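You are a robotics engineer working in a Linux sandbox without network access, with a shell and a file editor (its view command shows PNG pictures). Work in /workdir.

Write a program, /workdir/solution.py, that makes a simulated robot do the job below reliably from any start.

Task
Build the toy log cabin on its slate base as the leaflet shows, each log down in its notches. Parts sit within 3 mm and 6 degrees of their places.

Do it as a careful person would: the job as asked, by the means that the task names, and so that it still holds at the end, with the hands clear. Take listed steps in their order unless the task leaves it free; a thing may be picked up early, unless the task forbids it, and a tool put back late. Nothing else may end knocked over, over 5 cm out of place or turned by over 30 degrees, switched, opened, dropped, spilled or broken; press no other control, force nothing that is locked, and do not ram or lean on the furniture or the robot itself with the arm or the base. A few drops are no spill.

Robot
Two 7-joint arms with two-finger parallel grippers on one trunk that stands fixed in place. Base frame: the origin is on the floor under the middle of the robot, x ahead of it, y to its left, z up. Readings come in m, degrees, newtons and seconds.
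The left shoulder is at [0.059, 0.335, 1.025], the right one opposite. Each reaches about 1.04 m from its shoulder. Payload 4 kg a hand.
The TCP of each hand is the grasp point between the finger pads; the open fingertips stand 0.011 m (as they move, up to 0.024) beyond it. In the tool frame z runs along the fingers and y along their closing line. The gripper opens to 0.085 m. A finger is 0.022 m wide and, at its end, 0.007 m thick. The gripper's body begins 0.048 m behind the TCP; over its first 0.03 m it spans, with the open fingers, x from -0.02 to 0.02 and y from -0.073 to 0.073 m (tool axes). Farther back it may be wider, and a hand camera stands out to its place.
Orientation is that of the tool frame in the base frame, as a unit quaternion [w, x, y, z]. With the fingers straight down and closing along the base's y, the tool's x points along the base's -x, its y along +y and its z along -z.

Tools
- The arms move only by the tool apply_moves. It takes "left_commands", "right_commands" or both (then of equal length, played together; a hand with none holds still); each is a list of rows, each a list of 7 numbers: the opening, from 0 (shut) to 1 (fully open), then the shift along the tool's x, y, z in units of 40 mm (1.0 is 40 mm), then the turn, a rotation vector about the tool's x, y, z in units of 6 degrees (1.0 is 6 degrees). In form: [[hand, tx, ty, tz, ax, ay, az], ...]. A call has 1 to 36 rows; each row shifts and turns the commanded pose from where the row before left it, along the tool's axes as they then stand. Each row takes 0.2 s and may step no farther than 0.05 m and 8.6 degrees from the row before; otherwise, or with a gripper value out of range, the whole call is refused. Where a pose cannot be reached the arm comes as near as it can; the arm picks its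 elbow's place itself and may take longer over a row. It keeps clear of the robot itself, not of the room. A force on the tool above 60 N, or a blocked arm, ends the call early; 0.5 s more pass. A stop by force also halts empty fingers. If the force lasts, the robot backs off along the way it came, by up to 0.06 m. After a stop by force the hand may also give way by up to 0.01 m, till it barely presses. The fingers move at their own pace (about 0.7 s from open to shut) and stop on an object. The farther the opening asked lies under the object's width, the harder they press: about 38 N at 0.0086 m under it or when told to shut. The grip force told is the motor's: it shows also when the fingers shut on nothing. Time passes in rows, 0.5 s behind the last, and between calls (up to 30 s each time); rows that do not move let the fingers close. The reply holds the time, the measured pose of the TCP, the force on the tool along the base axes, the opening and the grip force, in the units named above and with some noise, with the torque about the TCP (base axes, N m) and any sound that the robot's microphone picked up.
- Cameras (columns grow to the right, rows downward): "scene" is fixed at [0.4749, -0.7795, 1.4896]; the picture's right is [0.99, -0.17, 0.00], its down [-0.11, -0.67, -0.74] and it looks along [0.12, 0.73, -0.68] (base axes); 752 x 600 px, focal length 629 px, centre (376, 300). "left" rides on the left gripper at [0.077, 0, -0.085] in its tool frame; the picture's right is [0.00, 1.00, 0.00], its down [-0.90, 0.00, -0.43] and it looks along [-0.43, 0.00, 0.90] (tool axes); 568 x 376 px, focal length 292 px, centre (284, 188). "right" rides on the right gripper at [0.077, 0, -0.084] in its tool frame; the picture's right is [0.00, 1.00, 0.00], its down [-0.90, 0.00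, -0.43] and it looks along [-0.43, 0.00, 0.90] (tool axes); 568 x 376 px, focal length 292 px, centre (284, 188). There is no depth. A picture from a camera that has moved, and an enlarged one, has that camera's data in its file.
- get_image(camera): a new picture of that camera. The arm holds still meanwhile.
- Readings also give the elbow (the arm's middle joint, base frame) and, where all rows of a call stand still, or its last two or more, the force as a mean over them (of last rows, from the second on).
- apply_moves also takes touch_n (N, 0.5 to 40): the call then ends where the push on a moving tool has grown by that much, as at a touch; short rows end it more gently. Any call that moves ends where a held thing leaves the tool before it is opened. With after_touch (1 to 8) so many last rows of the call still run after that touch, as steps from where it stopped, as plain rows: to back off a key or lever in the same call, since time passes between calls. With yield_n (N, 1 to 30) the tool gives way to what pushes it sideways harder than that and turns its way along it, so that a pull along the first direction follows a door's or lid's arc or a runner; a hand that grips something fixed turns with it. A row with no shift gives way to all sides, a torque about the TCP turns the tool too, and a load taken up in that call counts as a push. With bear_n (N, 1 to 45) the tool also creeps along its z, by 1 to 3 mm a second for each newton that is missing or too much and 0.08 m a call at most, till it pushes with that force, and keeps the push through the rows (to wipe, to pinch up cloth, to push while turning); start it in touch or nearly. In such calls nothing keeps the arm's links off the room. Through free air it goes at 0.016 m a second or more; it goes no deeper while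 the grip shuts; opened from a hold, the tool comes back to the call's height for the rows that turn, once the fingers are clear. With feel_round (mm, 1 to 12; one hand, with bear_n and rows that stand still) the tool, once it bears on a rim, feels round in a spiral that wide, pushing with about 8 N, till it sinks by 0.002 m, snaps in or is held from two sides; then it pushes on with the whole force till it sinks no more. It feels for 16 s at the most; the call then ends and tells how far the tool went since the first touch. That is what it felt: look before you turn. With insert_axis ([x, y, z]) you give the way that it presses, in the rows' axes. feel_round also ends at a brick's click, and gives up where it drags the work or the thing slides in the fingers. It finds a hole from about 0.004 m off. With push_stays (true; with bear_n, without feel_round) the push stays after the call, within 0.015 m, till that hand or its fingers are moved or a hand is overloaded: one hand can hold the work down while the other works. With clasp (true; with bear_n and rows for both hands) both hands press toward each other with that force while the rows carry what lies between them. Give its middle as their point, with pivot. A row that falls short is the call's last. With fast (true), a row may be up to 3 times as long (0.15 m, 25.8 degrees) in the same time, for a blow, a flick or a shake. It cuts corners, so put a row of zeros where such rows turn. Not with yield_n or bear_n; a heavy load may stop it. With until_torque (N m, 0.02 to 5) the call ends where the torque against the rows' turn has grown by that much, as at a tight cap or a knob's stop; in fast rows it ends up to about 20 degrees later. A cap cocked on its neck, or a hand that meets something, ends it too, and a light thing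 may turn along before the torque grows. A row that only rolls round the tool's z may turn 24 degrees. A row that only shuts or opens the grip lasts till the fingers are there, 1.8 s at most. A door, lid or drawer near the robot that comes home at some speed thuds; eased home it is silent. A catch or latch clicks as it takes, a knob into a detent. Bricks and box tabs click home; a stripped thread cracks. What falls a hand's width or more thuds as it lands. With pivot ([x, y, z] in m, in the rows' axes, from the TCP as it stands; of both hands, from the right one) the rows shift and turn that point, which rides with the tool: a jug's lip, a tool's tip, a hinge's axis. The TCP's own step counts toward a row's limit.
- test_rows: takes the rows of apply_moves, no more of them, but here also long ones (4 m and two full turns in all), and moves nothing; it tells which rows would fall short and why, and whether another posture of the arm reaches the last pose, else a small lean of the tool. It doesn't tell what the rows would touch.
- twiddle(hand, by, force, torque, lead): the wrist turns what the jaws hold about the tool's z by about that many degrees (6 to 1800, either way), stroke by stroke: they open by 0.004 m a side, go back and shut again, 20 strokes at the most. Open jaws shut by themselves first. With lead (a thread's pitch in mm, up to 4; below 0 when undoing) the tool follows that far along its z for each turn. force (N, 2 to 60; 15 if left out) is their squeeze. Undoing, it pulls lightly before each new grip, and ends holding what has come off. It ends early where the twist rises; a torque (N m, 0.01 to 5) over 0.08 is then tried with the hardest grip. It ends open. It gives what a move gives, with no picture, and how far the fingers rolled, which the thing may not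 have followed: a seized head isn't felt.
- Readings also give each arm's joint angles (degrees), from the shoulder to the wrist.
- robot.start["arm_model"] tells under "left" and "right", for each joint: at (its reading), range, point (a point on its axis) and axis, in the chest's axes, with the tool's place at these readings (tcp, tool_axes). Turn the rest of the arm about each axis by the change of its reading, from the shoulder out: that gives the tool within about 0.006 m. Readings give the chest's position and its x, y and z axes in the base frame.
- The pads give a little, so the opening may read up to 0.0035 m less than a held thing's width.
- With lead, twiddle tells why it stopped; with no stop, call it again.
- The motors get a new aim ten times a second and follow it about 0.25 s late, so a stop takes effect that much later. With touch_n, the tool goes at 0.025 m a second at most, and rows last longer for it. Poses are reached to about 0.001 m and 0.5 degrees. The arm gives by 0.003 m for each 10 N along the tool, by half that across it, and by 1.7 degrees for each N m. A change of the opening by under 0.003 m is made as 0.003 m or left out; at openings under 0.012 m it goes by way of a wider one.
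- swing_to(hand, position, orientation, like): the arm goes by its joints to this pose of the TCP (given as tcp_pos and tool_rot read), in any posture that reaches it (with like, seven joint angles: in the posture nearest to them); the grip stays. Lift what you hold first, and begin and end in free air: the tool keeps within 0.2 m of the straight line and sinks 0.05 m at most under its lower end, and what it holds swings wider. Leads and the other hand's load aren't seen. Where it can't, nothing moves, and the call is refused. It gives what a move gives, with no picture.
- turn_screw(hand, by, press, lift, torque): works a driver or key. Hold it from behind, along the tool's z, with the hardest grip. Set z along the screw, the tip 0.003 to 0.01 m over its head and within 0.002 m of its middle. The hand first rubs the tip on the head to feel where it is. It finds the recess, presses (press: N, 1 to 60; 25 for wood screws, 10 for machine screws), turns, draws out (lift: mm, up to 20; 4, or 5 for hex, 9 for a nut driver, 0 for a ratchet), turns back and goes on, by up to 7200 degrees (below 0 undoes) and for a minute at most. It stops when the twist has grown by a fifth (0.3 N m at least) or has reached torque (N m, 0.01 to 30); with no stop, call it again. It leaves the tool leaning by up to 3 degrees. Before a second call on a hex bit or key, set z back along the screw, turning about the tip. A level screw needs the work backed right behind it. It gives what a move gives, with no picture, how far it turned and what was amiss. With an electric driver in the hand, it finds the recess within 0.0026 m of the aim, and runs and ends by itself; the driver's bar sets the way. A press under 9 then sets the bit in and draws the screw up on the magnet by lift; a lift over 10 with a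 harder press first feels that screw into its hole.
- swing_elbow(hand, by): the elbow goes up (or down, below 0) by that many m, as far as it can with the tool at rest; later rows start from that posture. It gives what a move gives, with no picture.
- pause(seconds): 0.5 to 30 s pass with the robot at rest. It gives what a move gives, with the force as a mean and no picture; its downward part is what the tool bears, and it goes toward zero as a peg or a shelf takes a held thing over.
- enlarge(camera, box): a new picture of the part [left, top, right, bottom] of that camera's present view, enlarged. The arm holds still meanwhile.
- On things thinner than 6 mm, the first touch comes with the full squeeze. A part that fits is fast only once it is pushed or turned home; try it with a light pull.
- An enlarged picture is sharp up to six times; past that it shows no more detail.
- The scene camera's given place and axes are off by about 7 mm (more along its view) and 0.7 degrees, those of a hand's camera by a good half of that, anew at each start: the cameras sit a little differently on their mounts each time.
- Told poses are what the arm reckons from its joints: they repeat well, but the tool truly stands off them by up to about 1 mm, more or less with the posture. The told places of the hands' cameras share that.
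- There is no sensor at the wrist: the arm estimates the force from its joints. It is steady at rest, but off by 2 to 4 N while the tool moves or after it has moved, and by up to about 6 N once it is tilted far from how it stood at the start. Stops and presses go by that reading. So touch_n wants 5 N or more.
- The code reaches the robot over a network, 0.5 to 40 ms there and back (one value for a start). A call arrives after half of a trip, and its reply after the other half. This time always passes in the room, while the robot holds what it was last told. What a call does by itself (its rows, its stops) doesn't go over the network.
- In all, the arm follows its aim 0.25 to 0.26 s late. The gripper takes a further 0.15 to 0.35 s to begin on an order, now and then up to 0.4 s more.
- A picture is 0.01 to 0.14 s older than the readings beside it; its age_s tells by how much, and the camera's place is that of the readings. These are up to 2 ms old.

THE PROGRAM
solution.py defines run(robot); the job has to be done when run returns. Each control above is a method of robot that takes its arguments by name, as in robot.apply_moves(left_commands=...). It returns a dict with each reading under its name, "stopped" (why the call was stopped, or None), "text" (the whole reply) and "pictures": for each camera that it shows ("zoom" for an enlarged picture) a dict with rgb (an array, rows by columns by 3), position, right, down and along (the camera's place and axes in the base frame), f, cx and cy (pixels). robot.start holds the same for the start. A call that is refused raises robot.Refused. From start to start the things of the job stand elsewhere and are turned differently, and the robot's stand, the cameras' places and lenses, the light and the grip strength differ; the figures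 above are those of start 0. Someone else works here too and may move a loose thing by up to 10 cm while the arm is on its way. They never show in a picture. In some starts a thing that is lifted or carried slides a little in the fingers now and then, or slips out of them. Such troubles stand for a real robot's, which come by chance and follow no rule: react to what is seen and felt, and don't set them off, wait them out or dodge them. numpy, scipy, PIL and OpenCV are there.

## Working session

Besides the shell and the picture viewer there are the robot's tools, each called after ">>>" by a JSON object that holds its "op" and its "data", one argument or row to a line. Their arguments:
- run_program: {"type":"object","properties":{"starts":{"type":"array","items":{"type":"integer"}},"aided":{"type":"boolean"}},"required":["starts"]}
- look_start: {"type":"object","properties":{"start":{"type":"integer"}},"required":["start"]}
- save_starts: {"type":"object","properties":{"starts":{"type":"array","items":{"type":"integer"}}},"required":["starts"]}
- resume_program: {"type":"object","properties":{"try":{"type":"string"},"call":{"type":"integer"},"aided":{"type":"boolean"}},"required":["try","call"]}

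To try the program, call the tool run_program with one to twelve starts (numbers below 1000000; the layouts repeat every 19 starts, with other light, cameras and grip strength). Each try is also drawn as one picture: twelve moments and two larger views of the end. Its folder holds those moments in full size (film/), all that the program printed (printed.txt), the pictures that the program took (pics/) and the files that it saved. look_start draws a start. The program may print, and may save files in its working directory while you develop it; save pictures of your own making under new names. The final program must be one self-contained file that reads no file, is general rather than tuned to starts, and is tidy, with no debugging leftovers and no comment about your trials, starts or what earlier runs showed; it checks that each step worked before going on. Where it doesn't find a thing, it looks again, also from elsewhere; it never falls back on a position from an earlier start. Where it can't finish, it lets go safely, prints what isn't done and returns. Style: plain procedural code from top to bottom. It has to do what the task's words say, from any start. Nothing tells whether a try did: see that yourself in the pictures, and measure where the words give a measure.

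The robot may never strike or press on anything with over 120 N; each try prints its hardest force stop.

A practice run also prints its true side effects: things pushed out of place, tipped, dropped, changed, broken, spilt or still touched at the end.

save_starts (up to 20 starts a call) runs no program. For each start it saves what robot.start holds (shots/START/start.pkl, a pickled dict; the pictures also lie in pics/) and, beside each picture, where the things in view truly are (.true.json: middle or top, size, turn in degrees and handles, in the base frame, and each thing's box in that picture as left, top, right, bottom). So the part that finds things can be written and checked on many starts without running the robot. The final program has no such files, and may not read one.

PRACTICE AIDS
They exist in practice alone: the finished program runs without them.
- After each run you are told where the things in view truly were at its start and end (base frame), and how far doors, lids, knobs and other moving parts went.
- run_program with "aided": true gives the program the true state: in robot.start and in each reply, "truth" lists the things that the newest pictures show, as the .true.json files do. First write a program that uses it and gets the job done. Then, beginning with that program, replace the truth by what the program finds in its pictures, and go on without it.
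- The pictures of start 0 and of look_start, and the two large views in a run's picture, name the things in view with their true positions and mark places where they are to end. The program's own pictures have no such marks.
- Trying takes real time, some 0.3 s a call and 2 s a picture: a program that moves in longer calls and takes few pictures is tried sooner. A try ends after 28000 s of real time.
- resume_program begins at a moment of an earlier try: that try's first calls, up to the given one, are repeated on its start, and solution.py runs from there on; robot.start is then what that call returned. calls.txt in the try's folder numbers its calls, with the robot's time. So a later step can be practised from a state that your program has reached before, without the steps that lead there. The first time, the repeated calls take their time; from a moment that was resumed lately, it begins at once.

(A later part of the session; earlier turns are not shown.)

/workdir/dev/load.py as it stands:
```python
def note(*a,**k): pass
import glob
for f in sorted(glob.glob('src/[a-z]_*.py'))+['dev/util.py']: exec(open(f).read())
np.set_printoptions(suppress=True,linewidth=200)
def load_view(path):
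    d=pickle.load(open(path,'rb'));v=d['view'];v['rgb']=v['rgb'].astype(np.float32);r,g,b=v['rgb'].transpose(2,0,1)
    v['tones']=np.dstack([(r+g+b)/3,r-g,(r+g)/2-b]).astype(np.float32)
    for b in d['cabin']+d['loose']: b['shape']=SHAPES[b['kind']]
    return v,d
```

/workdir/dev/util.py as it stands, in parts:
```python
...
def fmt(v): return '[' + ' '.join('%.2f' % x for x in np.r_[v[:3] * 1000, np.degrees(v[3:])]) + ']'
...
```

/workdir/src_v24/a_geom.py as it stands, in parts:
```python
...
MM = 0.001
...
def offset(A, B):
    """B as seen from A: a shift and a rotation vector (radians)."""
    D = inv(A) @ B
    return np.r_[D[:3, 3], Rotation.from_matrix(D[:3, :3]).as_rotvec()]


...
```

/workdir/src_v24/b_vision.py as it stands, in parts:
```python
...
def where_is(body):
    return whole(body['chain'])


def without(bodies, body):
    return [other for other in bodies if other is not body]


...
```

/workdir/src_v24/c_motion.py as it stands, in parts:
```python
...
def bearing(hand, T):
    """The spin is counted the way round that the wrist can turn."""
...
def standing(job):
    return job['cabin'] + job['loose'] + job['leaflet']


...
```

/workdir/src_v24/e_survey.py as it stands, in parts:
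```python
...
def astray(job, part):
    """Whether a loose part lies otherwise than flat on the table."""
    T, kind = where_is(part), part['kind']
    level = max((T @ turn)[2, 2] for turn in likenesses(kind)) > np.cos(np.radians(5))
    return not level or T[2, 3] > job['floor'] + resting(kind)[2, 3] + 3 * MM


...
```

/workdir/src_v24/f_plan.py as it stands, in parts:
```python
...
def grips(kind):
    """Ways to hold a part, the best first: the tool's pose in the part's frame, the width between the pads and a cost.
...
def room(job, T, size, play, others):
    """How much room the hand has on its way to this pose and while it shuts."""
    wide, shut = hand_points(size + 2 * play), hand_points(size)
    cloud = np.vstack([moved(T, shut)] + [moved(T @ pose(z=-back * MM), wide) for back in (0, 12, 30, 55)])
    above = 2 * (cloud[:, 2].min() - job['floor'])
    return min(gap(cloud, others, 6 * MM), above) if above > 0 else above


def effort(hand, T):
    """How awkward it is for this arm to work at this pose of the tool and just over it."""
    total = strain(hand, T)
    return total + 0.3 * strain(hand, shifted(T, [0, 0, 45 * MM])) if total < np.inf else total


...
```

>>> {"op": "run_program", "data": {
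  "starts": [50,51,52,53,54,55,56,57,58,59,60,61]
}}

```text
start 50: the program ran to its end; ended at 727 s after 386 calls; force stops 0; side effects: none; picture: runs/028_start50/film.png
truly, at the start (base frame, m): slate base middle [0.758, 0.036, 0.754], turned -106.0 degrees; long log middle [0.765, 0.401, 0.752], turned -5.0 degrees; stub log middle [0.545, 0.175, 0.752], turned -111.0 degrees; stub log middle [0.563, 0.076, 0.752], turned -105.0 degrees; short log middle [0.568, 0.341, 0.752], turned -91.0 degrees; short log middle [0.615, 0.347, 0.752], turned -89.0 degrees; long log middle [0.765, 0.348, 0.752], turned 2.0 degrees; stub log middle [0.547, -0.013, 0.752], turned -71.0 degrees; stub log middle [0.54, -0.113, 0.752], turned -91.0 degrees; short log middle [0.542, -0.263, 0.752], turned -85.0 degrees; short log middle [0.614, -0.304, 0.752], turned -85.0 degrees; long log middle [0.751, 0.271, 0.752], turned 0.0 degrees; long log middle [0.749, 0.221, 0.752], turned 3.0 degrees; gable middle [0.735, -0.174, 0.768], turned -2.0 degrees; gable middle [0.773, -0.236, 0.768], turned -1.0 degrees; chimney middle [0.608, -0.439, 0.811], turned -9.0 degrees
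truly, at the end (base frame, m): slate base middle [0.758, 0.036, 0.754], turned -106.0 degrees; long log middle [0.805, 0.038, 0.816], turned -105.0 degrees; stub log middle [0.736, 0.124, 0.792], turned -105.0 degrees; stub log middle [0.736, 0.124, 0.768], turned -105.0 degrees; short log middle [0.779, 0.112, 0.78], turned 165.0 degrees; short log middle [0.779, 0.112, 0.804], turned -15.0 degrees; long log middle [0.719, 0.062, 0.816], turned 75.0 degrees; stub log middle [0.701, -0.001, 0.768], turned -106.0 degrees; stub log middle [0.701, 0.0, 0.792], turned -105.0 degrees; short log middle [0.745, -0.013, 0.804], turned -16.0 degrees; short log middle [0.744, -0.012, 0.78], turned -16.0 degrees; long log middle [0.805, 0.038, 0.768], turned 75.0 degrees; long log middle [0.805, 0.038, 0.792], turned 75.0 degrees; gable middle [0.78, 0.113, 0.844], turned -15.0 degrees; gable middle [0.745, -0.013, 0.844], turned -16.0 degrees; chimney middle [0.735, -0.049, 0.827], turned -106.0 degrees
The cabin is built, and all parts were seen in their places.

start 51: the program ran to its end; ended at 653 s after 341 calls; force stops 0; side effects: none; picture: runs/028_start51/film.png
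truly, at the start (base frame, m): slate base middle [0.701, 0.048, 0.754], turned -94.0 degrees; long log middle [0.853, 0.428, 0.752], turned 4.0 degrees; stub log middle [0.54, 0.161, 0.752], turned -82.0 degrees; stub log middle [0.532, 0.072, 0.752], turned -95.0 degrees; short log middle [0.546, 0.326, 0.752], turned -101.0 degrees; short log middle [0.616, 0.358, 0.752], turned -94.0 degrees; long log middle [0.79, 0.34, 0.752], turned -2.0 degrees; stub log middle [0.567, -0.018, 0.752], turned -94.0 degrees; stub log middle [0.56, -0.167, 0.752], turned -90.0 degrees; short log middle [0.53, -0.31, 0.752], turned -88.0 degrees; short log middle [0.62, -0.253, 0.752], turned -85.0 degrees; long log middle [0.762, 0.279, 0.752], turned 4.0 degrees; long log middle [0.777, 0.22, 0.752], turned -2.0 degrees; gable middle [0.776, -0.151, 0.768], turned 3.0 degrees; gable middle [0.775, -0.229, 0.768], turned 6.0 degrees; chimney middle [0.603, -0.417, 0.811], turned -34.0 degrees
truly, at the end (base frame, m): slate base middle [0.701, 0.048, 0.754], turned -94.0 degrees; long log middle [0.657, 0.066, 0.816], turned -93.0 degrees; short log middle [0.707, 0.128, 0.78], turned 176.0 degrees; short log middle [0.706, 0.128, 0.804], turned 176.0 degrees; long log middle [0.747, 0.06, 0.816], turned -94.0 degrees; stub log middle [0.654, 0.002, 0.768], turned -94.0 degrees; stub log middle [0.653, 0.002, 0.792], turned -94.0 degrees; short log middle [0.698, -0.002, 0.804], turned -4.0 degrees; short log middle [0.698, -0.001, 0.78], turned -4.0 degrees; long log middle [0.747, 0.06, 0.792], turned -94.0 degrees; long log middle [0.747, 0.061, 0.768], turned 86.0 degrees; gable middle [0.707, 0.128, 0.844], turned -3.0 degrees; gable middle [0.699, -0.002, 0.844],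 turned -3.0 degrees; chimney middle [0.696, -0.04, 0.827], turned -93.0 degrees; roof panel middle [0.663, 0.066, 0.86], turned -93.0 degrees; roof panel middle [0.743, 0.061, 0.861], turned -93.0 degrees
The cabin is built, and all parts were seen in their places.

start 52: the program ran to its end; ended at 896 s after 473 calls; force stops 0; side effects: none; picture: runs/028_start52/film.png
truly, at the start (base frame, m): slate base middle [0.703, 0.057, 0.754], turned -89.0 degrees; long log middle [0.808, 0.428, 0.752], turned -17.0 degrees; stub log middle [0.538, 0.2, 0.752], turned -91.0 degrees; stub log middle [0.532, 0.103, 0.752], turned -98.0 degrees; short log middle [0.534, 0.365, 0.752], turned -85.0 degrees; short log middle [0.589, 0.32, 0.752], turned -88.0 degrees; long log middle [0.779, 0.35, 0.752], turned -4.0 degrees; stub log middle [0.557, 0.001, 0.752], turned -102.0 degrees; stub log middle [0.573, -0.085, 0.752], turned -98.0 degrees; short log middle [0.537, -0.259, 0.752], turned -81.0 degrees; short log middle [0.617, -0.287, 0.752], turned -72.0 degrees; long log middle [0.749, 0.286, 0.752], turned -9.0 degrees; long log middle [0.765, 0.224, 0.752], turned -1.0 degrees; gable middle [0.702, -0.131, 0.768], turned 17.0 degrees; gable middle [0.761, -0.204, 0.768], turned -5.0 degrees; chimney middle [0.532, -0.419, 0.811], turned 4.0 degrees
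truly, at the end (base frame, m): slate base middle [0.703, 0.057, 0.754], turned -89.0 degrees; long log middle [0.749, 0.072, 0.816], turned -90.0 degrees; stub log middle [0.658, 0.136, 0.768], turned -90.0 degrees; stub log middle [0.658, 0.136, 0.792], turned -90.0 degrees; short log middle [0.704, 0.136, 0.804], turned 0.0 degrees; short log middle [0.703, 0.136, 0.78], turned 0.0 degrees; long log middle [0.659, 0.071, 0.816], turned -90.0 degrees; stub log middle [0.659, 0.006, 0.768], turned -89.0 degrees; stub log middle [0.66, 0.006, 0.792], turned -90.0 degrees; short log middle [0.704, 0.007, 0.804], turned 0.0 degrees; short log middle [0.705, 0.006, 0.78], turned 0.0 degrees; long log middle [0.749, 0.071, 0.792], turned -89.0 degrees; long log middle [0.749, 0.072, 0.768], turned -89.0 degrees; gable middle [0.704, 0.007, 0.844], turned 0.0 degrees; gable middle [0.702, 0.136, 0.844], turned 1.0 degrees; chimney middle [0.705, -0.03, 0.827], turned -90.0 degrees
The cabin is built, and all parts were seen in their places.

start 53: the program ran to its end; ended at 741 s after 394 calls; force stops 0; side effects: none; picture: runs/028_start53/film.png
truly, at the start (base frame, m): slate base middle [0.757, 0.009, 0.754], turned -88.0 degrees; long log middle [0.766, 0.423, 0.752], turned -6.0 degrees; stub log middle [0.539, 0.159, 0.752], turned -95.0 degrees; stub log middle [0.605, 0.11, 0.752], turned -91.0 degrees; short log middle [0.562, 0.376, 0.752], turned -86.0 degrees; short log middle [0.627, 0.316, 0.752], turned -89.0 degrees; long log middle [0.768, 0.356, 0.752], turned 9.0 degrees; stub log middle [0.61, 0.0, 0.752], turned -115.0 degrees; stub log middle [0.574, -0.095, 0.752], turned -104.0 degrees; short log middle [0.547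, -0.25, 0.752], turned -90.0 degrees; short log middle [0.607, -0.281, 0.752], turned -80.0 degrees; long log middle [0.781, 0.283, 0.752], turned 4.0 degrees; long log middle [0.732, 0.197, 0.752], turned -8.0 degrees; gable middle [0.749, -0.157, 0.768], turned 1.0 degrees; gable middle [0.784, -0.229, 0.768], turned 1.0 degrees; chimney middle [0.592, -0.434, 0.811], turned 33.0 degrees
truly, at the end (base frame, m): slate base middle [0.757, 0.009, 0.754], turned -88.0 degrees; long log middle [0.712, 0.024, 0.816], turned -89.0 degrees; stub log middle [0.711, 0.088, 0.768], turned -88.0 degrees; short log middle [0.755, 0.089, 0.804], turned 1.0 degrees; short log middle [0.755, 0.089, 0.78], turned -178.0 degrees; short log middle [0.759, -0.041, 0.804], turned -179.0 degrees; long log middle [0.802, 0.026, 0.792], turned -88.0 degrees; gable middle [0.756, 0.089, 0.844], turned 1.0 degrees; gable middle [0.759, -0.041, 0.844], turned 1.0 degrees; chimney middle [0.76, -0.078, 0.827], turned -89.0 degrees; roof panel middle [0.718, 0.023, 0.861], turned -89.0 degrees; roof panel middle [0.797, 0.026, 0.861], turned -89.0 degrees
The cabin is built, and all parts were seen in their places.

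start 54: the program ran to its end; ended at 574 s after 313 calls; force stops 0; side effects: none; picture: runs/028_start54/film.png
truly, at the start (base frame, m): slate base middle [0.703, 0.009, 0.754], turned -95.0 degrees; long log middle [0.836, 0.446, 0.752], turned 19.0 degrees; stub log middle [0.589, 0.2, 0.752], turned -65.0 degrees; stub log middle [0.562, 0.097, 0.752], turned -97.0 degrees; short log middle [0.533, 0.329, 0.752], turned -91.0 degrees; short log middle [0.6, 0.357, 0.752], turned -102.0 degrees; long log middle [0.747, 0.342, 0.752], turned 0.0 degrees; stub log middle [0.529, -0.009, 0.752], turned -77.0 degrees; stub log middle [0.548, -0.14, 0.752], turned -86.0 degrees; short log middle [0.556, -0.311, 0.752], turned -98.0 degrees; short log middle [0.622, -0.283, 0.752], turned -90.0 degrees; long log middle [0.753, 0.288, 0.752], turned -1.0 degrees; long log middle [0.73, 0.207, 0.752], turned 7.0 degrees; gable middle [0.75, -0.163, 0.768], turned 0.0 degrees; gable middle [0.751, -0.218, 0.768], turned -4.0 degrees; chimney middle [0.59, -0.445, 0.811], turned -17.0 degrees
truly, at the end (base frame, m): slate base middle [0.703, 0.009, 0.754], turned -95.0 degrees; long log middle [0.659, 0.027, 0.816], turned -95.0 degrees; short log middle [0.709, 0.088, 0.804], turned -5.0 degrees; short log middle [0.709, 0.088, 0.78], turned 175.0 degrees; long log middle [0.748, 0.02, 0.816], turned -95.0 degrees; short log middle [0.698, -0.041, 0.804], turned 175.0 degrees; short log middle [0.699, -0.041, 0.78], turned -5.0 degrees; long log middle [0.749, 0.02, 0.792], turned -94.0 degrees; long log middle [0.749, 0.02, 0.768], turned -94.0 degrees; gable middle [0.709, 0.088, 0.844], turned -5.0 degrees; gable middle [0.699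, -0.042, 0.844], turned -5.0 degrees; chimney middle [0.696, -0.079, 0.827], turned -95.0 degrees; roof panel middle [0.664, 0.027, 0.86], turned -95.0 degrees; roof panel middle [0.743, 0.021, 0.861], turned -95.0 degrees
The cabin is built, and all parts were seen in their places.

start 55: the program ran to its end; ended at 634 s after 332 calls; force stops 0; side effects: none; picture: runs/028_start55/film.png
truly, at the start (base frame, m): slate base middle [0.732, 0.035, 0.754], turned -78.0 degrees; long log middle [0.713, 0.461, 0.752], turned 14.0 degrees; stub log middle [0.548, 0.176, 0.752], turned -108.0 degrees; stub log middle [0.574, 0.089, 0.752], turned -98.0 degrees; short log middle [0.537, 0.336, 0.752], turned -89.0 degrees; short log middle [0.618, 0.323, 0.752], turned -94.0 degrees; long log middle [0.756, 0.344, 0.752], turned 5.0 degrees; stub log middle [0.568, -0.019, 0.752], turned -102.0 degrees; stub log middle [0.555, -0.106, 0.752], turned -84.0 degrees; short log middle [0.54, -0.256, 0.752], turned -82.0 degrees; short log middle [0.619, -0.236, 0.752], turned -88.0 degrees; long log middle [0.767, 0.275, 0.752], turned 2.0 degrees; long log middle [0.753, 0.221, 0.752], turned -4.0 degrees; gable middle [0.762, -0.165, 0.768], turned -7.0 degrees; gable middle [0.733, -0.23, 0.768], turned 2.0 degrees; chimney middle [0.534, -0.401, 0.811], turned -1.0 degrees
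truly, at the end (base frame, m): slate base middle [0.732, 0.035, 0.754], turned -78.0 degrees; long log middle [0.686, 0.04, 0.816], turned -78.0 degrees; stub log middle [0.672, 0.104, 0.792], turned -78.0 degrees; stub log middle [0.672, 0.104, 0.768], turned -78.0 degrees; short log middle [0.716, 0.112, 0.804], turned -168.0 degrees; short log middle [0.716, 0.113, 0.78], turned -168.0 degrees; long log middle [0.774, 0.059, 0.816], turned -78.0 degrees; stub log middle [0.699, -0.023, 0.792], turned -79.0 degrees; stub log middle [0.698, -0.023, 0.768], turned -79.0 degrees; short log middle [0.743, -0.014, 0.804], turned -168.0 degrees; short log middle [0.742, -0.014, 0.78], turned -169.0 degrees; long log middle [0.773, 0.059, 0.792], turned -78.0 degrees; long log middle [0.773, 0.059, 0.768], turned -78.0 degrees; gable middle [0.716, 0.114, 0.844], turned 12.0 degrees; gable middle [0.743, -0.014, 0.844], turned 12.0 degrees; chimney middle [0.75, -0.05, 0.827], turned -78.0 degrees
The cabin is built, and all parts were seen in their places.

start 56: the program ran to its end; ended at 714 s after 371 calls; force stops 0; side effects: none; picture: runs/028_start56/film.png
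truly, at the start (base frame, m): slate base middle [0.718, 0.055, 0.754], turned -91.0 degrees; long log middle [0.763, 0.447, 0.752], turned 26.0 degrees; stub log middle [0.577, 0.184, 0.752], turned -103.0 degrees; stub log middle [0.54, 0.093, 0.752], turned -106.0 degrees; short log middle [0.546, 0.338, 0.752], turned -85.0 degrees; short log middle [0.627, 0.321, 0.752], turned -87.0 degrees; long log middle [0.792, 0.359, 0.752], turned 0.0 degrees; stub log middle [0.562, -0.007, 0.752], turned -62.0 degrees; stub log middle [0.641, -0.147, 0.752], turned -99.0 degrees; short log middle [0.532, -0.272, 0.752], turned -86.0 degrees; short log middle [0.619, -0.286, 0.752], turned -84.0 degrees; long log middle [0.827, 0.294, 0.752], turned -4.0 degrees; long log middle [0.778, 0.235, 0.752], turned 2.0 degrees; gable middle [0.778, -0.137, 0.768], turned -6.0 degrees; gable middle [0.741, -0.221, 0.768], turned -6.0 degrees; chimney middle [0.612, -0.428, 0.811], turned -28.0 degrees
truly, at the end (base frame, m): slate base middle [0.718, 0.055, 0.754], turned -91.0 degrees; long log middle [0.673, 0.07, 0.816], turned 89.0 degrees; short log middle [0.718, 0.135, 0.804], turned 0.0 degrees; short log middle [0.719, 0.135, 0.78], turned -1.0 degrees; long log middle [0.763, 0.07, 0.816], turned -90.0 degrees; stub log middle [0.673, 0.006, 0.792], turned -91.0 degrees; stub log middle [0.673, 0.006, 0.768], turned -91.0 degrees; short log middle [0.717, 0.005, 0.804], turned -1.0 degrees; short log middle [0.718, 0.006, 0.78], turned -1.0 degrees; long log middle [0.763, 0.069, 0.792], turned -90.0 degrees; long log middle [0.763, 0.069, 0.768], turned -90.0 degrees; gable middle [0.719, 0.135, 0.844], turned 0.0 degrees; gable middle [0.718, 0.005, 0.844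], turned 0.0 degrees; chimney middle [0.717, -0.033, 0.827], turned -91.0 degrees; roof panel middle [0.758, 0.07, 0.861], turned -90.0 degrees; roof panel middle [0.678, 0.07, 0.86], turned -90.0 degrees
The cabin is built, and all parts were seen in their places.

start 57: the program ran to its end; ended at 656 s after 323 calls; force stops 0; side effects: none; picture: runs/028_start57/film.png
truly, at the start (base frame, m): slate base middle [0.71, 0.047, 0.754], turned -100.0 degrees; long log middle [0.753, 0.459, 0.752], turned 21.0 degrees; stub log middle [0.558, 0.169, 0.752], turned -99.0 degrees; stub log middle [0.553, 0.07, 0.752], turned -111.0 degrees; short log middle [0.552, 0.309, 0.752], turned -94.0 degrees; short log middle [0.611, 0.337, 0.752], turned -85.0 degrees; long log middle [0.745, 0.377, 0.752], turned -1.0 degrees; stub log middle [0.56, -0.013, 0.752], turned -95.0 degrees; stub log middle [0.537, -0.129, 0.752], turned -80.0 degrees; short log middle [0.543, -0.257, 0.752], turned -100.0 degrees; short log middle [0.612, -0.251, 0.752], turned -91.0 degrees; long log middle [0.77, 0.277, 0.752], turned 4.0 degrees; long log middle [0.765, 0.224, 0.752], turned -1.0 degrees; gable middle [0.741, -0.161, 0.768], turned 5.0 degrees; gable middle [0.789, -0.211, 0.768], turned -1.0 degrees; chimney middle [0.601, -0.396, 0.811], turned -11.0 degrees
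truly, at the end (base frame, m): slate base middle [0.71, 0.047, 0.754], turned -100.0 degrees; long log middle [0.669, 0.07, 0.816], turned 80.0 degrees; stub log middle [0.68, 0.134, 0.768], turned -100.0 degrees; stub log middle [0.657, 0.006, 0.768], turned -100.0 degrees; short log middle [0.724, 0.127, 0.804], turned -10.0 degrees; short log middle [0.724, 0.126, 0.78], turned -10.0 degrees; long log middle [0.757, 0.055, 0.816], turned -100.0 degrees; stub log middle [0.68, 0.134, 0.792], turned -100.0 degrees; stub log middle [0.657, 0.007, 0.792], turned -100.0 degrees; short log middle [0.701, -0.001, 0.804], turned 170.0 degrees; short log middle [0.701, -0.002, 0.78], turned -10.0 degrees; long log middle [0.757, 0.055, 0.792], turned -100.0 degrees; long log middle [0.757, 0.055, 0.768], turned -100.0 degrees; gable middle [0.742, -0.058, 0.789], turned -22.0 degrees; gable middle [0.724, 0.126, 0.844], turned -10.0 degrees; chimney middle [0.601, -0.396, 0.811], turned -11.0 degrees
Not built in: right gable, stone chimney, back roof, front roof

start 58: the program ran to its end; ended at 643 s after 338 calls; force stops 0; side effects: none; picture: runs/028_start58/film.png
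truly, at the start (base frame, m): slate base middle [0.718, 0.01, 0.754], turned -99.0 degrees; long log middle [0.775, 0.437, 0.752], turned -19.0 degrees; stub log middle [0.554, 0.183, 0.752], turned -94.0 degrees; stub log middle [0.561, 0.077, 0.752], turned -110.0 degrees; short log middle [0.541, 0.363, 0.752], turned -95.0 degrees; short log middle [0.607, 0.339, 0.752], turned -87.0 degrees; long log middle [0.838, 0.351, 0.752], turned -1.0 degrees; stub log middle [0.54, -0.02, 0.752], turned -86.0 degrees; stub log middle [0.529, -0.151, 0.752], turned -97.0 degrees; short log middle [0.536, -0.307, 0.752], turned -89.0 degrees; short log middle [0.599, -0.246, 0.752], turned -90.0 degrees; long log middle [0.75, 0.298, 0.752], turned -5.0 degrees; long log middle [0.754, 0.246, 0.752], turned 0.0 degrees; gable middle [0.737, -0.171, 0.768], turned -5.0 degrees; gable middle [0.727, -0.232, 0.768], turned 0.0 degrees; chimney middle [0.612, -0.394, 0.811], turned -17.0 degrees
truly, at the end (base frame, m): slate base middle [0.718, 0.01, 0.754], turned -99.0 degrees; long log middle [0.765, 0.018, 0.816], turned -99.0 degrees; stub log middle [0.687, 0.096, 0.792], turned -99.0 degrees; stub log middle [0.686, 0.096, 0.768], turned -99.0 degrees; short log middle [0.731, 0.088, 0.804], turned -9.0 degrees; short log middle [0.731, 0.088, 0.78], turned -9.0 degrees; long log middle [0.676, 0.031, 0.816], turned 81.0 degrees; short log middle [0.711, -0.039, 0.804], turned -9.0 degrees; short log middle [0.711, -0.04, 0.78], turned -9.0 degrees; long log middle [0.766, 0.017, 0.792], turned -99.0 degrees; long log middle [0.765, 0.017, 0.768], turned 81.0 degrees; gable middle [0.731, 0.089, 0.844], turned -9.0 degrees; gable middle [0.711, -0.04, 0.844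], turned -8.0 degrees; chimney middle [0.706, -0.076, 0.827], turned -99.0 degrees; roof panel middle [0.682, 0.03, 0.861], turned -99.0 degrees; roof panel middle [0.76, 0.018, 0.861], turned -99.0 degrees
The cabin is built, and all parts were seen in their places.

start 59: the program ran to its end; ended at 569 s after 303 calls; force stops 0; side effects: none; picture: runs/028_start59/film.png
truly, at the start (base frame, m): slate base middle [0.709, 0.046, 0.754], turned -96.0 degrees; long log middle [0.812, 0.434, 0.752], turned 0.0 degrees; stub log middle [0.539, 0.178, 0.752], turned -83.0 degrees; stub log middle [0.533, 0.081, 0.752], turned -94.0 degrees; short log middle [0.557, 0.318, 0.752], turned -88.0 degrees; short log middle [0.61, 0.308, 0.752], turned -93.0 degrees; long log middle [0.79, 0.353, 0.752], turned 12.0 degrees; stub log middle [0.552, -0.001, 0.752], turned -81.0 degrees; stub log middle [0.545, -0.093, 0.752], turned -82.0 degrees; short log middle [0.529, -0.254, 0.752], turned -86.0 degrees; short log middle [0.614, -0.253, 0.752], turned -96.0 degrees; long log middle [0.756, 0.276, 0.752], turned 4.0 degrees; long log middle [0.759, 0.22, 0.752], turned -1.0 degrees; gable middle [0.791, -0.13, 0.768], turned -6.0 degrees; gable middle [0.769, -0.227, 0.768], turned 3.0 degrees; chimney middle [0.564, -0.446, 0.811], turned 9.0 degrees
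truly, at the end (base frame, m): slate base middle [0.709, 0.046, 0.754], turned -96.0 degrees; long log middle [0.666, 0.065, 0.816], turned -96.0 degrees; short log middle [0.718, 0.125, 0.804], turned -6.0 degrees; short log middle [0.718, 0.125, 0.78], turned -6.0 degrees; long log middle [0.755, 0.056, 0.816], turned -96.0 degrees; stub log middle [0.66, 0.001, 0.792], turned -96.0 degrees; stub log middle [0.659, 0.001, 0.768], turned -96.0 degrees; short log middle [0.705, -0.004, 0.804], turned -6.0 degrees; short log middle [0.704, -0.004, 0.78], turned 174.0 degrees; long log middle [0.756, 0.056, 0.792], turned -96.0 degrees; long log middle [0.756, 0.056, 0.768], turned -96.0 degrees; gable middle [0.718, 0.125, 0.844], turned -6.0 degrees; gable middle [0.704, -0.004, 0.844], turned -6.0 degrees; chimney middle [0.701, -0.041, 0.827], turned -96.0 degrees; roof panel middle [0.671, 0.065, 0.86], turned -96.0 degrees; roof panel middle [0.75, 0.057, 0.861], turned -96.0 degrees
The cabin is built, and all parts were seen in their places.

start 60: the program ran to its end; ended at 591 s after 326 calls; force stops 0; side effects: none; picture: runs/028_start60/film.png
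truly, at the start (base frame, m): slate base middle [0.704, 0.043, 0.754], turned -84.0 degrees; long log middle [0.746, 0.441, 0.752], turned 11.0 degrees; stub log middle [0.592, 0.239, 0.752], turned -109.0 degrees; stub log middle [0.548, 0.066, 0.752], turned -84.0 degrees; short log middle [0.522, 0.322, 0.752], turned -92.0 degrees; short log middle [0.595, 0.375, 0.752], turned -89.0 degrees; long log middle [0.827, 0.351, 0.752], turned -4.0 degrees; stub log middle [0.534, -0.018, 0.752], turned -96.0 degrees; stub log middle [0.552, -0.104, 0.752], turned -86.0 degrees; short log middle [0.555, -0.308, 0.752], turned -79.0 degrees; short log middle [0.626, -0.259, 0.752], turned -86.0 degrees; long log middle [0.783, 0.282, 0.752], turned -3.0 degrees; long log middle [0.743, 0.217, 0.752], turned 0.0 degrees; gable middle [0.8, -0.145, 0.768], turned -2.0 degrees; gable middle [0.814, -0.212, 0.768], turned -13.0 degrees; chimney middle [0.606, -0.454, 0.811], turned 31.0 degrees
truly, at the end (base frame, m): slate base middle [0.704, 0.043, 0.754], turned -84.0 degrees; long log middle [0.657, 0.053, 0.816], turned -84.0 degrees; short log middle [0.695, 0.122, 0.78], turned -174.0 degrees; short log middle [0.695, 0.123, 0.804], turned -174.0 degrees; long log middle [0.747, 0.063, 0.816], turned -84.0 degrees; short log middle [0.709, -0.007, 0.804], turned 6.0 degrees; short log middle [0.71, -0.007, 0.78], turned -173.0 degrees; long log middle [0.747, 0.063, 0.792], turned -84.0 degrees; gable middle [0.694, 0.122, 0.844], turned 7.0 degrees; gable middle [0.71, -0.006, 0.844], turned 7.0 degrees; chimney middle [0.714, -0.044, 0.827], turned -84.0 degrees; roof panel middle [0.662, 0.053, 0.861], turned -83.0 degrees; roof panel middle [0.741,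 0.062, 0.861], turned -83.0 degrees
The cabin is built, and all parts were seen in their places.

start 61: the program ran to its end; ended at 577 s after 302 calls; force stops 0; side effects: none; picture: runs/028_start61/film.png
truly, at the start (base frame, m): slate base middle [0.703, 0.054, 0.754], turned -95.0 degrees; long log middle [0.849, 0.444, 0.752], turned 12.0 degrees; stub log middle [0.543, 0.164, 0.752], turned -79.0 degrees; stub log middle [0.537, 0.075, 0.752], turned -66.0 degrees; short log middle [0.528, 0.342, 0.752], turned -91.0 degrees; short log middle [0.589, 0.316, 0.752], turned -97.0 degrees; long log middle [0.743, 0.339, 0.752], turned 1.0 degrees; stub log middle [0.528, -0.038, 0.752], turned -81.0 degrees; stub log middle [0.557, -0.123, 0.752], turned -106.0 degrees; short log middle [0.564, -0.288, 0.752], turned -92.0 degrees; short log middle [0.615, -0.265, 0.752], turned -91.0 degrees; long log middle [0.774, 0.281, 0.752], turned 1.0 degrees; long log middle [0.769, 0.228, 0.752], turned 2.0 degrees; gable middle [0.728, -0.155, 0.768], turned 1.0 degrees; gable middle [0.753, -0.226, 0.768], turned -2.0 degrees; chimney middle [0.595, -0.423, 0.811], turned -3.0 degrees
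truly, at the end (base frame, m): slate base middle [0.703, 0.054, 0.754], turned -95.0 degrees; long log middle [0.66, 0.073, 0.816], turned -95.0 degrees; short log middle [0.71, 0.134, 0.804], turned -5.0 degrees; short log middle [0.71, 0.135, 0.78], turned 176.0 degrees; long log middle [0.749, 0.065, 0.816], turned -95.0 degrees; short log middle [0.7, 0.005, 0.78], turned 175.0 degrees; long log middle [0.75, 0.066, 0.792], turned -94.0 degrees; long log middle [0.75, 0.066, 0.768], turned -95.0 degrees; gable middle [0.71, 0.134, 0.844], turned -5.0 degrees; gable middle [0.699, 0.005, 0.844], turned -5.0 degrees; chimney middle [0.697, -0.032, 0.827], turned -94.0 degrees; roof panel middle [0.744, 0.066, 0.861], turned -95.0 degrees; roof panel middle [0.665, 0.073, 0.861], turned -95.0 degrees
The cabin is built, and all parts were seen in their places.
```

```bash
cd /workdir; dev/brief.sh $(cd runs; ls -d 028_*); python3 dev/t25.py runs/028_* 2>&1 | tail -15
```

```text
== 028_start50
63 PLAN lower back long log left
      82 pre 0.52 tool [0.0 0.5 -0.1 0.0 -0.0 -0.0] part [-3.8 5.1 0.1 0.0 0.0 0.1] #1
     132 survey {} 0.7397
210 PLAN lower left short log left
     223 stopped stopped in row 4 (left hand): the held thing left the tool; the commanded pose is now the measured one
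     223 LOST 0.0
     274 survey {} 0.7397
     727 END cpu 88
== 028_start51
64 PLAN lower back long log left
      92 stopped stopped in row 8 (left hand): the held thing left the tool; the commanded pose is now the measured one
      92 LOST 0.0
     142 STRAY rolled long log 0.80 [0.1 0.1 -0.1 135.1 -0.1 0.2]
     142 survey {} 0.7399
     653 END cpu 78
== 028_start52
285 PLAN upper left short log left
     295 pre 0.21 tool [1.0 2.6 -1.5 0.0 0.1 -0.0] part [0.4 -3.4 -0.1 -0.0 -0.0 -0.4] #35
     346 survey {} 0.7401
381 PLAN upper right short log right
     399 stopped stopped in row 9 (right hand): the held thing left the tool; the commanded pose is now the measured one
     399 LOST 0.0
     450 survey {} 0.7402
450 PLAN upper right short log right
     509 AGAIN
     534 AGAIN
     559 AGAIN
     569 ASIDE short log [598.8 -210.7 754.6 0.0 0.2 119.9]
     624 survey {} 0.7402
     896 END cpu 101
== 028_start53
288 PLAN upper left short log left
     305 stopped stopped in row 7 (left hand): the held thing left the tool; the commanded pose is now the measured one
     305 LOST 0.0
     357 survey {} 0.7401
425 PLAN top back long log left
     442 stopped stopped in row 7 (left hand): the held thing left the tool; the commanded pose is now the measured one
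     442 LOST 0.0
     496 STRAY rolled long log 0.85 [-0.0 -0.0 0.3 44.4 0.2 -0.1]
     496 survey {} 0.7401
     741 END cpu 82
== 028_start54
283 PLAN upper left short log left
     303 load 1 0.98 0.97 tool [0.4 -0.2 0.4 0.0 -0.0 0.0] grip [0.2 -0.1 0.4 5.3 0.1 0.2] #37
     574 END cpu 59
== 028_start55
314 PLAN upper right short log right
     324 pre 0.00 tool [-0.7 -0.8 -0.1 -0.0 0.0 0.0] part [-0.0 0.2 -0.0 -0.0 -0.0 0.2] #38
     376 survey {} 0.7404
519 PLAN stone chimney right 1.9 [6.
     535 load 1 0.92 0.93 tool [-0.6 -0.6 -0.4 -0.0 0.0 -0.1] grip [-0.1 1.0 -6.9 0.3 0.2 0.1] #60
     634 END cpu 68
== 028_start56
454 PLAN stone chimney right 1.8 [6.
     466 stopped stopped in row 5 (right hand): the held thing left the tool; the commanded pose is now the measured one
     466 LOST 0.0
     517 survey {} 0.7399
556 PLAN back roof right 8.9 [6.
     562 pre 0.06 tool [-1.0 -0.7 0.0 0.1 0.0 0.0] part [-2.5 -1.1 0.1 0.0 -0.0 -0.2] #66
     613 survey {} 0.7399
     714 END cpu 82
== 028_start57
397 PLAN left gable right 4.8 [4.1
     415 stopped stopped in row 9 (right hand): the held thing left the tool; the commanded pose is now the measured one
     415 LOST 0.0
     466 survey {'gable': 1} 0.74
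     494 STRAY gable [ 0.85  0.86  0.86  0.85 -0.71  0.44 -0.6 ] 0.87 [736.1 -58.1 761.0 12.3 0.4 157.7] #52
     524 PLAN right gable
     578 survey {} 0.74
     578 PLAN right gable
     641 survey {} 0.74
     641 PLAN right gable
     656 END cpu 98
== 028_start58
376 PLAN top front long log left
     389 stopped stopped in row 5 (left hand): the held thing left the tool; the commanded pose is now the measured one
     389 LOST 0.0
     439 STRAY rolled long log 0.87 [-0.0 0.2 0.0 134.4 0.0 0.0]
     439 survey {} 0.7405
     643 END cpu 75
== 028_start59
     569 END cpu 61
== 028_start60
294 PLAN upper left short log left
     314 load 6 0.76 0.93 tool [0.3 -0.6 0.8 0.1 -0.1 0.0] grip [-0.3 0.0 -0.9 -0.5 -0.1 -0.2] #36
     591 END cpu 61
== 028_start61
     577 END cpu 60
Traceback (most recent call last):
  File "/workdir/dev/t25.py", line 7, in <module>
    for l in open('runs/%s/notes.txt'%run):
             ~~~~^^^^^^^^^^^^^^^^^^^^^^^^^
FileNotFoundError: [Errno 2] No such file or directory: 'runs/runs/028_start50/notes.txt'
```

View /workdir/runs/028_start57/film.png

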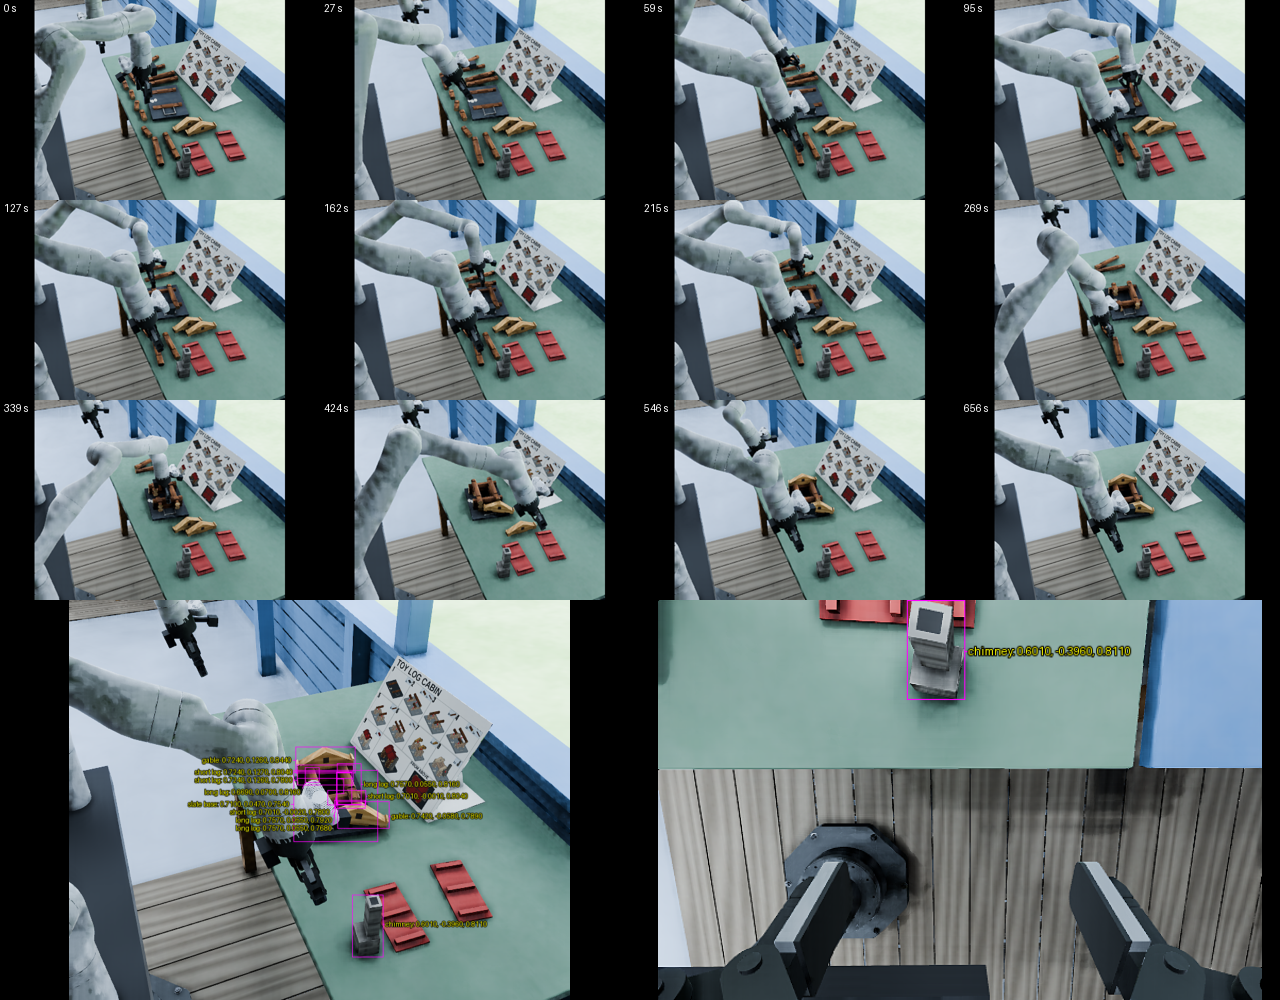

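```bash
cd /workdir && python3 dev/t25.py $(cd runs; ls -d 028_*) 2>&1 | tail -15; cat dev/t34.py; ls runs/028_start57/*.pkl | tail -12; sed -n '/ 397 /,$p' runs/028_start57/notes.txt | grep -v '~check\|~detect\|~final' | cut -c1-200
```

```text
gable 23 slid 0 seated [0.67, 0.55] steps [15  6  2] final mean [ 0.3  0.  -0. ] rms [0.44, 0.35, 0.12] max 1.0
chimney 11 slid 0 seated [0.8, 0.74] steps [4 6 1] final mean [-0.1  0.2  0. ] rms [0.46, 0.31, 0.05] max 0.8
back roof 11 slid 0 seated [1.91, 0.49] steps [11] final mean [ 0.2 -0.1  0.3] rms [0.36, 0.49, 0.32] max 1.2
front roof 11 slid 0 seated [1.81, 0.4] steps [11] final mean [0.1 0.1 0.2] rms [0.21, 0.29, 0.24] max 0.7
check 028_start52 624 upper back long log [-1.8 -1.5  0.2 -0.   0.   0.4] 0.95 612
check 028_start52 624 upper right stub log [-1.3 -2.1  0.  -0.  -0.1 -0.3] 0.94 406
check 028_start52 889 lower right short log [-1.6  2.4  0.  -0.  -0.1 -0.7] 0.94 33
check 028_start52 889 upper back long log [-0.6 -2.2 -0.1 -0.   0.1  0.3] 0.96 28
check 028_start53 732 lower back long log [-0.3 -5.5  0.   0.  -0.1  0.1] 0.40 30
check 028_start55 627 lower back long log [ 0.4 -2.7 -0.1  0.   0.2  0.9] 1.00 27
check 028_start55 627 upper back long log [ 0.2  2.3 -0.1 -0.  -0.1  0.6] 0.83 42
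check 028_start55 627 top back long log [-0.2  2.7 -0.2  0.  -0.2  0.7] 0.87 60
check 028_start58 636 upper back long log [ 0.1 -3.4  0.  -0.   0.1  0.8] 0.65 48
check 028_start58 636 top back long log [ 0.2 -3.3 -0.1 -0.   0.2  1.4] 0.72 69
check 028_start60 584 lower back long log [-0.1  2.4 -0.1  0.  -0.1  0.9] 0.96 28
exec(open('dev/load.py').read())
import sys,time
job=pickle.load(open(sys.argv[1],'rb'))
slot=next(s for s in job['slots'] if not s['part']); t=time.time()
p=next_move(job,slot); print(time.time()-t, slot['name'], p and (p['hand']['name'],p['cost'],p['note'],p['slot'] is not None, fmt(offset(np.eye(4),p['grip']))))
runs/028_start57/v046.pkl
runs/028_start57/v047.pkl
runs/028_start57/v048.pkl
runs/028_start57/v049.pkl
runs/028_start57/v050.pkl
runs/028_start57/v051.pkl
runs/028_start57/v052.pkl
runs/028_start57/v053.pkl
runs/028_start57/v054.pkl
runs/028_start57/v055.pkl
runs/028_start57/v056.pkl
runs/028_start57/v057.pkl
 397 seat top front long log [-0.0 0.7 -0.1 0.1 0.0 -0.1] worst 0.34 
 397 confirm 0.92 #50
 397 ~STATE left gable call 213
 397 PLAN left gable right 4.8 [4.1 6.  6. ] [ 0.73 -0.16  0.79 39.83  3.66  5.25] [  0.71   0.13   0.86  39.35  -7.16 -10.31]  
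 406 pre 0.92 tool [-0.2 -0.5 -0.0 0.0 -0.0 0.0] part [0.0 -0.1 -0.2 0.0 0.0 -0.1] #51
 412 grip 0.0261 [-2.4, -0.7, 3.5] [-0.4 -0.2 -0.4 -0.1 -0.1 0.2] 
 415 stopped stopped in row 9 (right hand): the held thing left the tool; the commanded pose is now the measured one 
 415 LOST 0.0 
 466 survey {'gable': 1} 0.74 
 494 STRAY gable [ 0.85  0.86  0.86  0.85 -0.71  0.44 -0.6 ] 0.87 [736.1 -58.1 761.0 12.3 0.4 157.7] #52
 494 ~STATE left gable call 252
 494 PLAN left gable right 4.9 [6. 6. 6.] [ 0.77 -0.21  0.79 39.99 -0.63 -0.91] [  0.71   0.13   0.86  39.35  -7.16 -10.31]  
 501 pre 0.93 tool [-0.2 -0.8 -0.3 -0.1 -0.1 -0.0] part [0.1 -0.0 0.0 -0.0 0.0 -0.0] #53
 507 grip 0.0261 [-2.1, -0.7, 2.2] [-0.9 -0.1 -0.3 0.2 -0.2 0.5] 
 511 load 1 0.89 0.89 tool [-0.7 -0.3 -0.3 -0.0 -0.1 -0.0] grip [0.4 0.0 -0.7 -0.2 -0.1 -0.3] #54
 513 ~short [0.6 0.3 -0.2 -0.2 -0.1 0.2] [60.0, 66.0, 39.6, 47.5, -3.5, 48.9, -57.5] 
 514 ~short [0.7 0.3 -0.2 -0.2 0.0 0.2] [60.0, 66.0, 39.6, 47.5, -3.5, 48.9, -57.5] 
 516 ~short [-0.3 -0.9 -0.1 -0.3 0.0 0.3] [60.0, 66.2, 39.6, 47.4, -3.5, 49.0, -57.6] 
 516 ready [-0.3  0.7  9.9] [60.0, 66.2, 39.6, 47.4, -3.5, 49.0, -57.6] 
 517 touch [ 0.9  0.6 -0.7] [-1.5, -1.8, 3.8] 
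 518 held [0.8 1.3 -0.6 0.1 -0.1 0.1] [-1.6, -1.5, 3.4] 
 518 seated 0.88 [0.6 1.3 -0.1 -0.1 0.0 0.1] [-1.6, -1.5, 3.4] #55
 519 centre 0.88 [0.3 0.5 -0.0 0.0 0.0 0.2] [-0.6, -0.1, 2.7] #56
 524 seat left gable [0.4 0.1 0.0 0.1 0.1 0.3] worst 0.52 
 524 confirm 0.92 #57
 524 ~STATE right gable call 270
 524 PLAN right gable 
 578 survey {} 0.74 
 578 ~STATE right gable call 296
 578 PLAN right gable 
 641 survey {} 0.74 
 641 ~STATE right gable call 322
 641 PLAN right gable 
 656 END cpu 98 
```

View /workdir/runs/028_start57/v052.jpg

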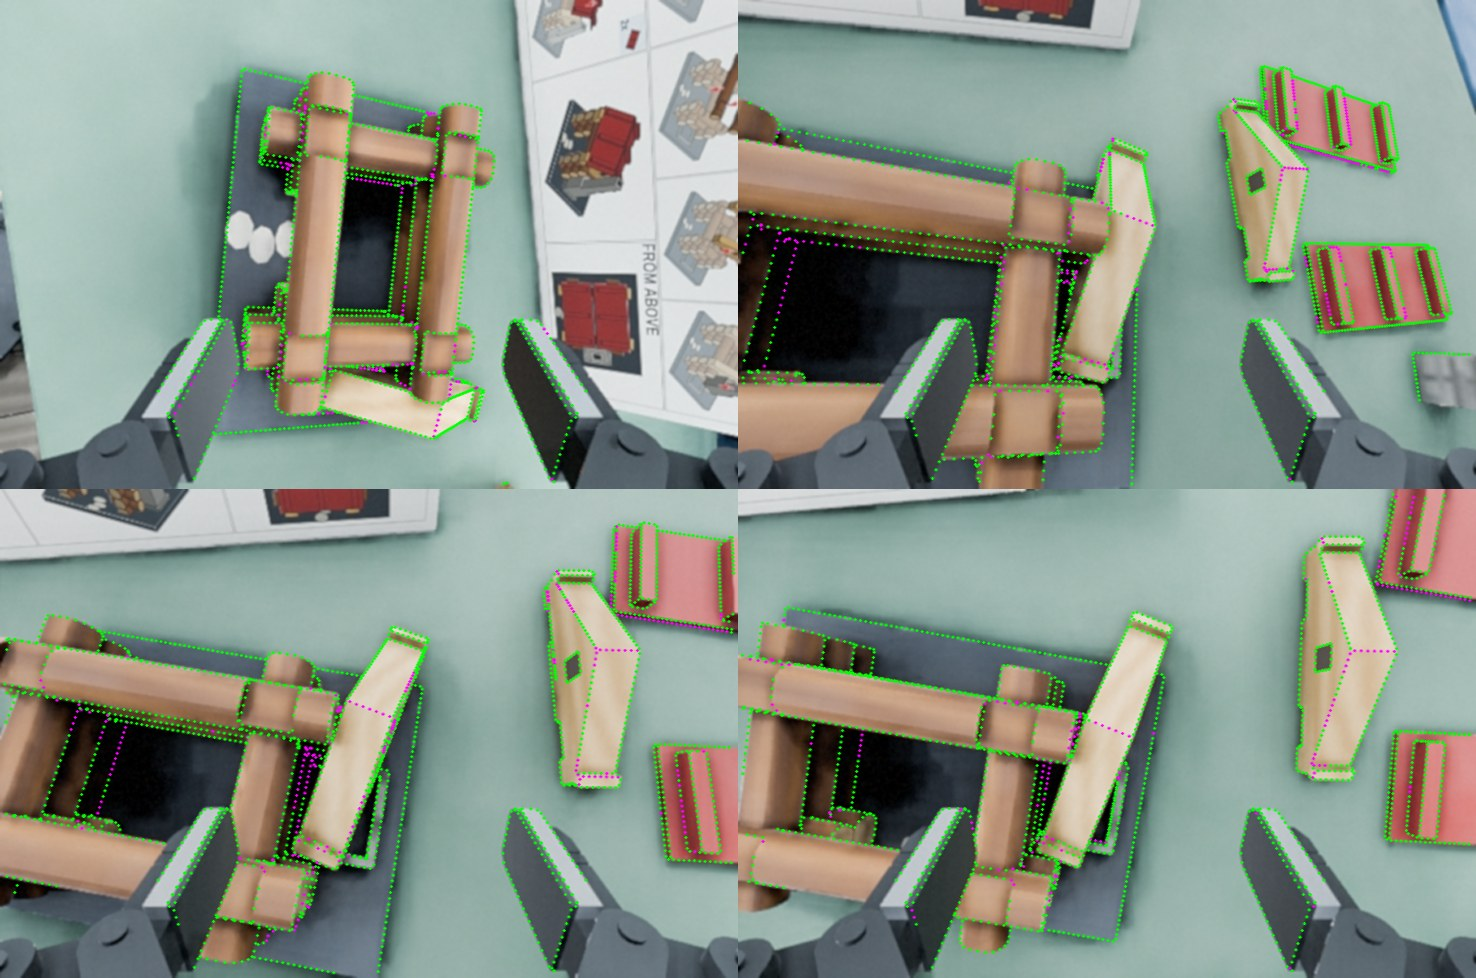

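```bash
cd /workdir && cat > dev/t40.py <<'E'
exec(open('dev/load.py').read())
job=pickle.load(open(sys.argv[1],'rb'))
part=next(p for p in job['loose'] if astray(job,p))
others=without(standing(job),part)
print(fmt(offset(np.eye(4),where_is(part))), [fmt(offset(np.eye(4),where_is(b))) for b in job['leaflet']])
rows=[]
for way in grips(part['kind']):
    for hand in job['hands']:
        pick=where_is(part)@way['T']; e=effort(hand,pick)
        if e<50:
            rs=[room(job,pick,way['width'],2.5*MM,o)*1e3 for o in (others,job['cabin'],job['leaflet'])]
            rows.append((rs[0],hand['name'],e,np.round(rs,1),(way['T'][:3,3]*1e3).round(),bearing(hand,pick).round(2)))
for r in sorted(rows,key=lambda r:-r[0])[:14]: print(*r[1:])
E
python3 dev/t40.py runs/028_start57/state0270.pkl
```

```text
[736.13 -58.07 760.97 12.27 0.45 157.72] ['[902.44 93.56 740.16 0.00 0.00 5.00]']
left 3.049448800886101 [-0.1 -0.1  6. ] [59. -0. 33.] [  0.69  -0.04   0.8   56.7  -23.82 -20.55]
right 0.0 [-0.1 -0.1  6. ] [59. -0. 33.] [  0.69  -0.04   0.8   56.7  -23.82 -20.55]
right 1.0273069030412572 [-0.1 -0.1  6. ] [59.  0. 33.] [  0.69  -0.04   0.8   56.7  -23.82 159.45]
right 1.0078078582263654 [-0.1 -0.1  6. ] [-40.   0.  24.] [  0.78  -0.07   0.78  37.95 -16.85 159.02]
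right 1.0078078582263654 [-0.3 -0.3  6. ] [-5.  0. 36.] [  0.75  -0.06   0.8   37.95 -16.85 159.02]
left 1.0226388612638513 [-0.3 -0.3  6. ] [70. -0. 34.] [  0.68  -0.03   0.81  37.95 -16.85 -20.98]
right 0.0 [-0.3 -0.3  6. ] [70. -0. 34.] [  0.68  -0.03   0.81  37.95 -16.85 -20.98]
right 1.0078078582263654 [-0.3 -0.3  6. ] [70.  0. 34.] [  0.68  -0.03   0.81  37.95 -16.85 159.02]
left 3.2423717760155437 [-0.3 -0.3  6. ] [-1. -0. 30.] [  0.74  -0.06   0.79  56.7  -23.82 -20.55]
right 0.0 [-0.3 -0.3  6. ] [-1. -0. 30.] [  0.74  -0.06   0.79  56.7  -23.82 -20.55]
left 3.012979236903994 [-0.3 -0.3  6. ] [74. -0. 18.] [  0.67  -0.03   0.79  56.7  -23.82 -20.55]
right 0.0 [-0.3 -0.3  6. ] [74. -0. 18.] [  0.67  -0.03   0.79  56.7  -23.82 -20.55]
right 1.0273069030412572 [-0.4 -0.4 -0.4] [74.  0. 18.] [  0.67  -0.03   0.79  56.7  -23.82 159.45]
right 0.990902287374687 [-0.4 -0.4  6. ] [50.  0. 34.] [  0.7   -0.04   0.8   19.27  -9.69 158.65]
```

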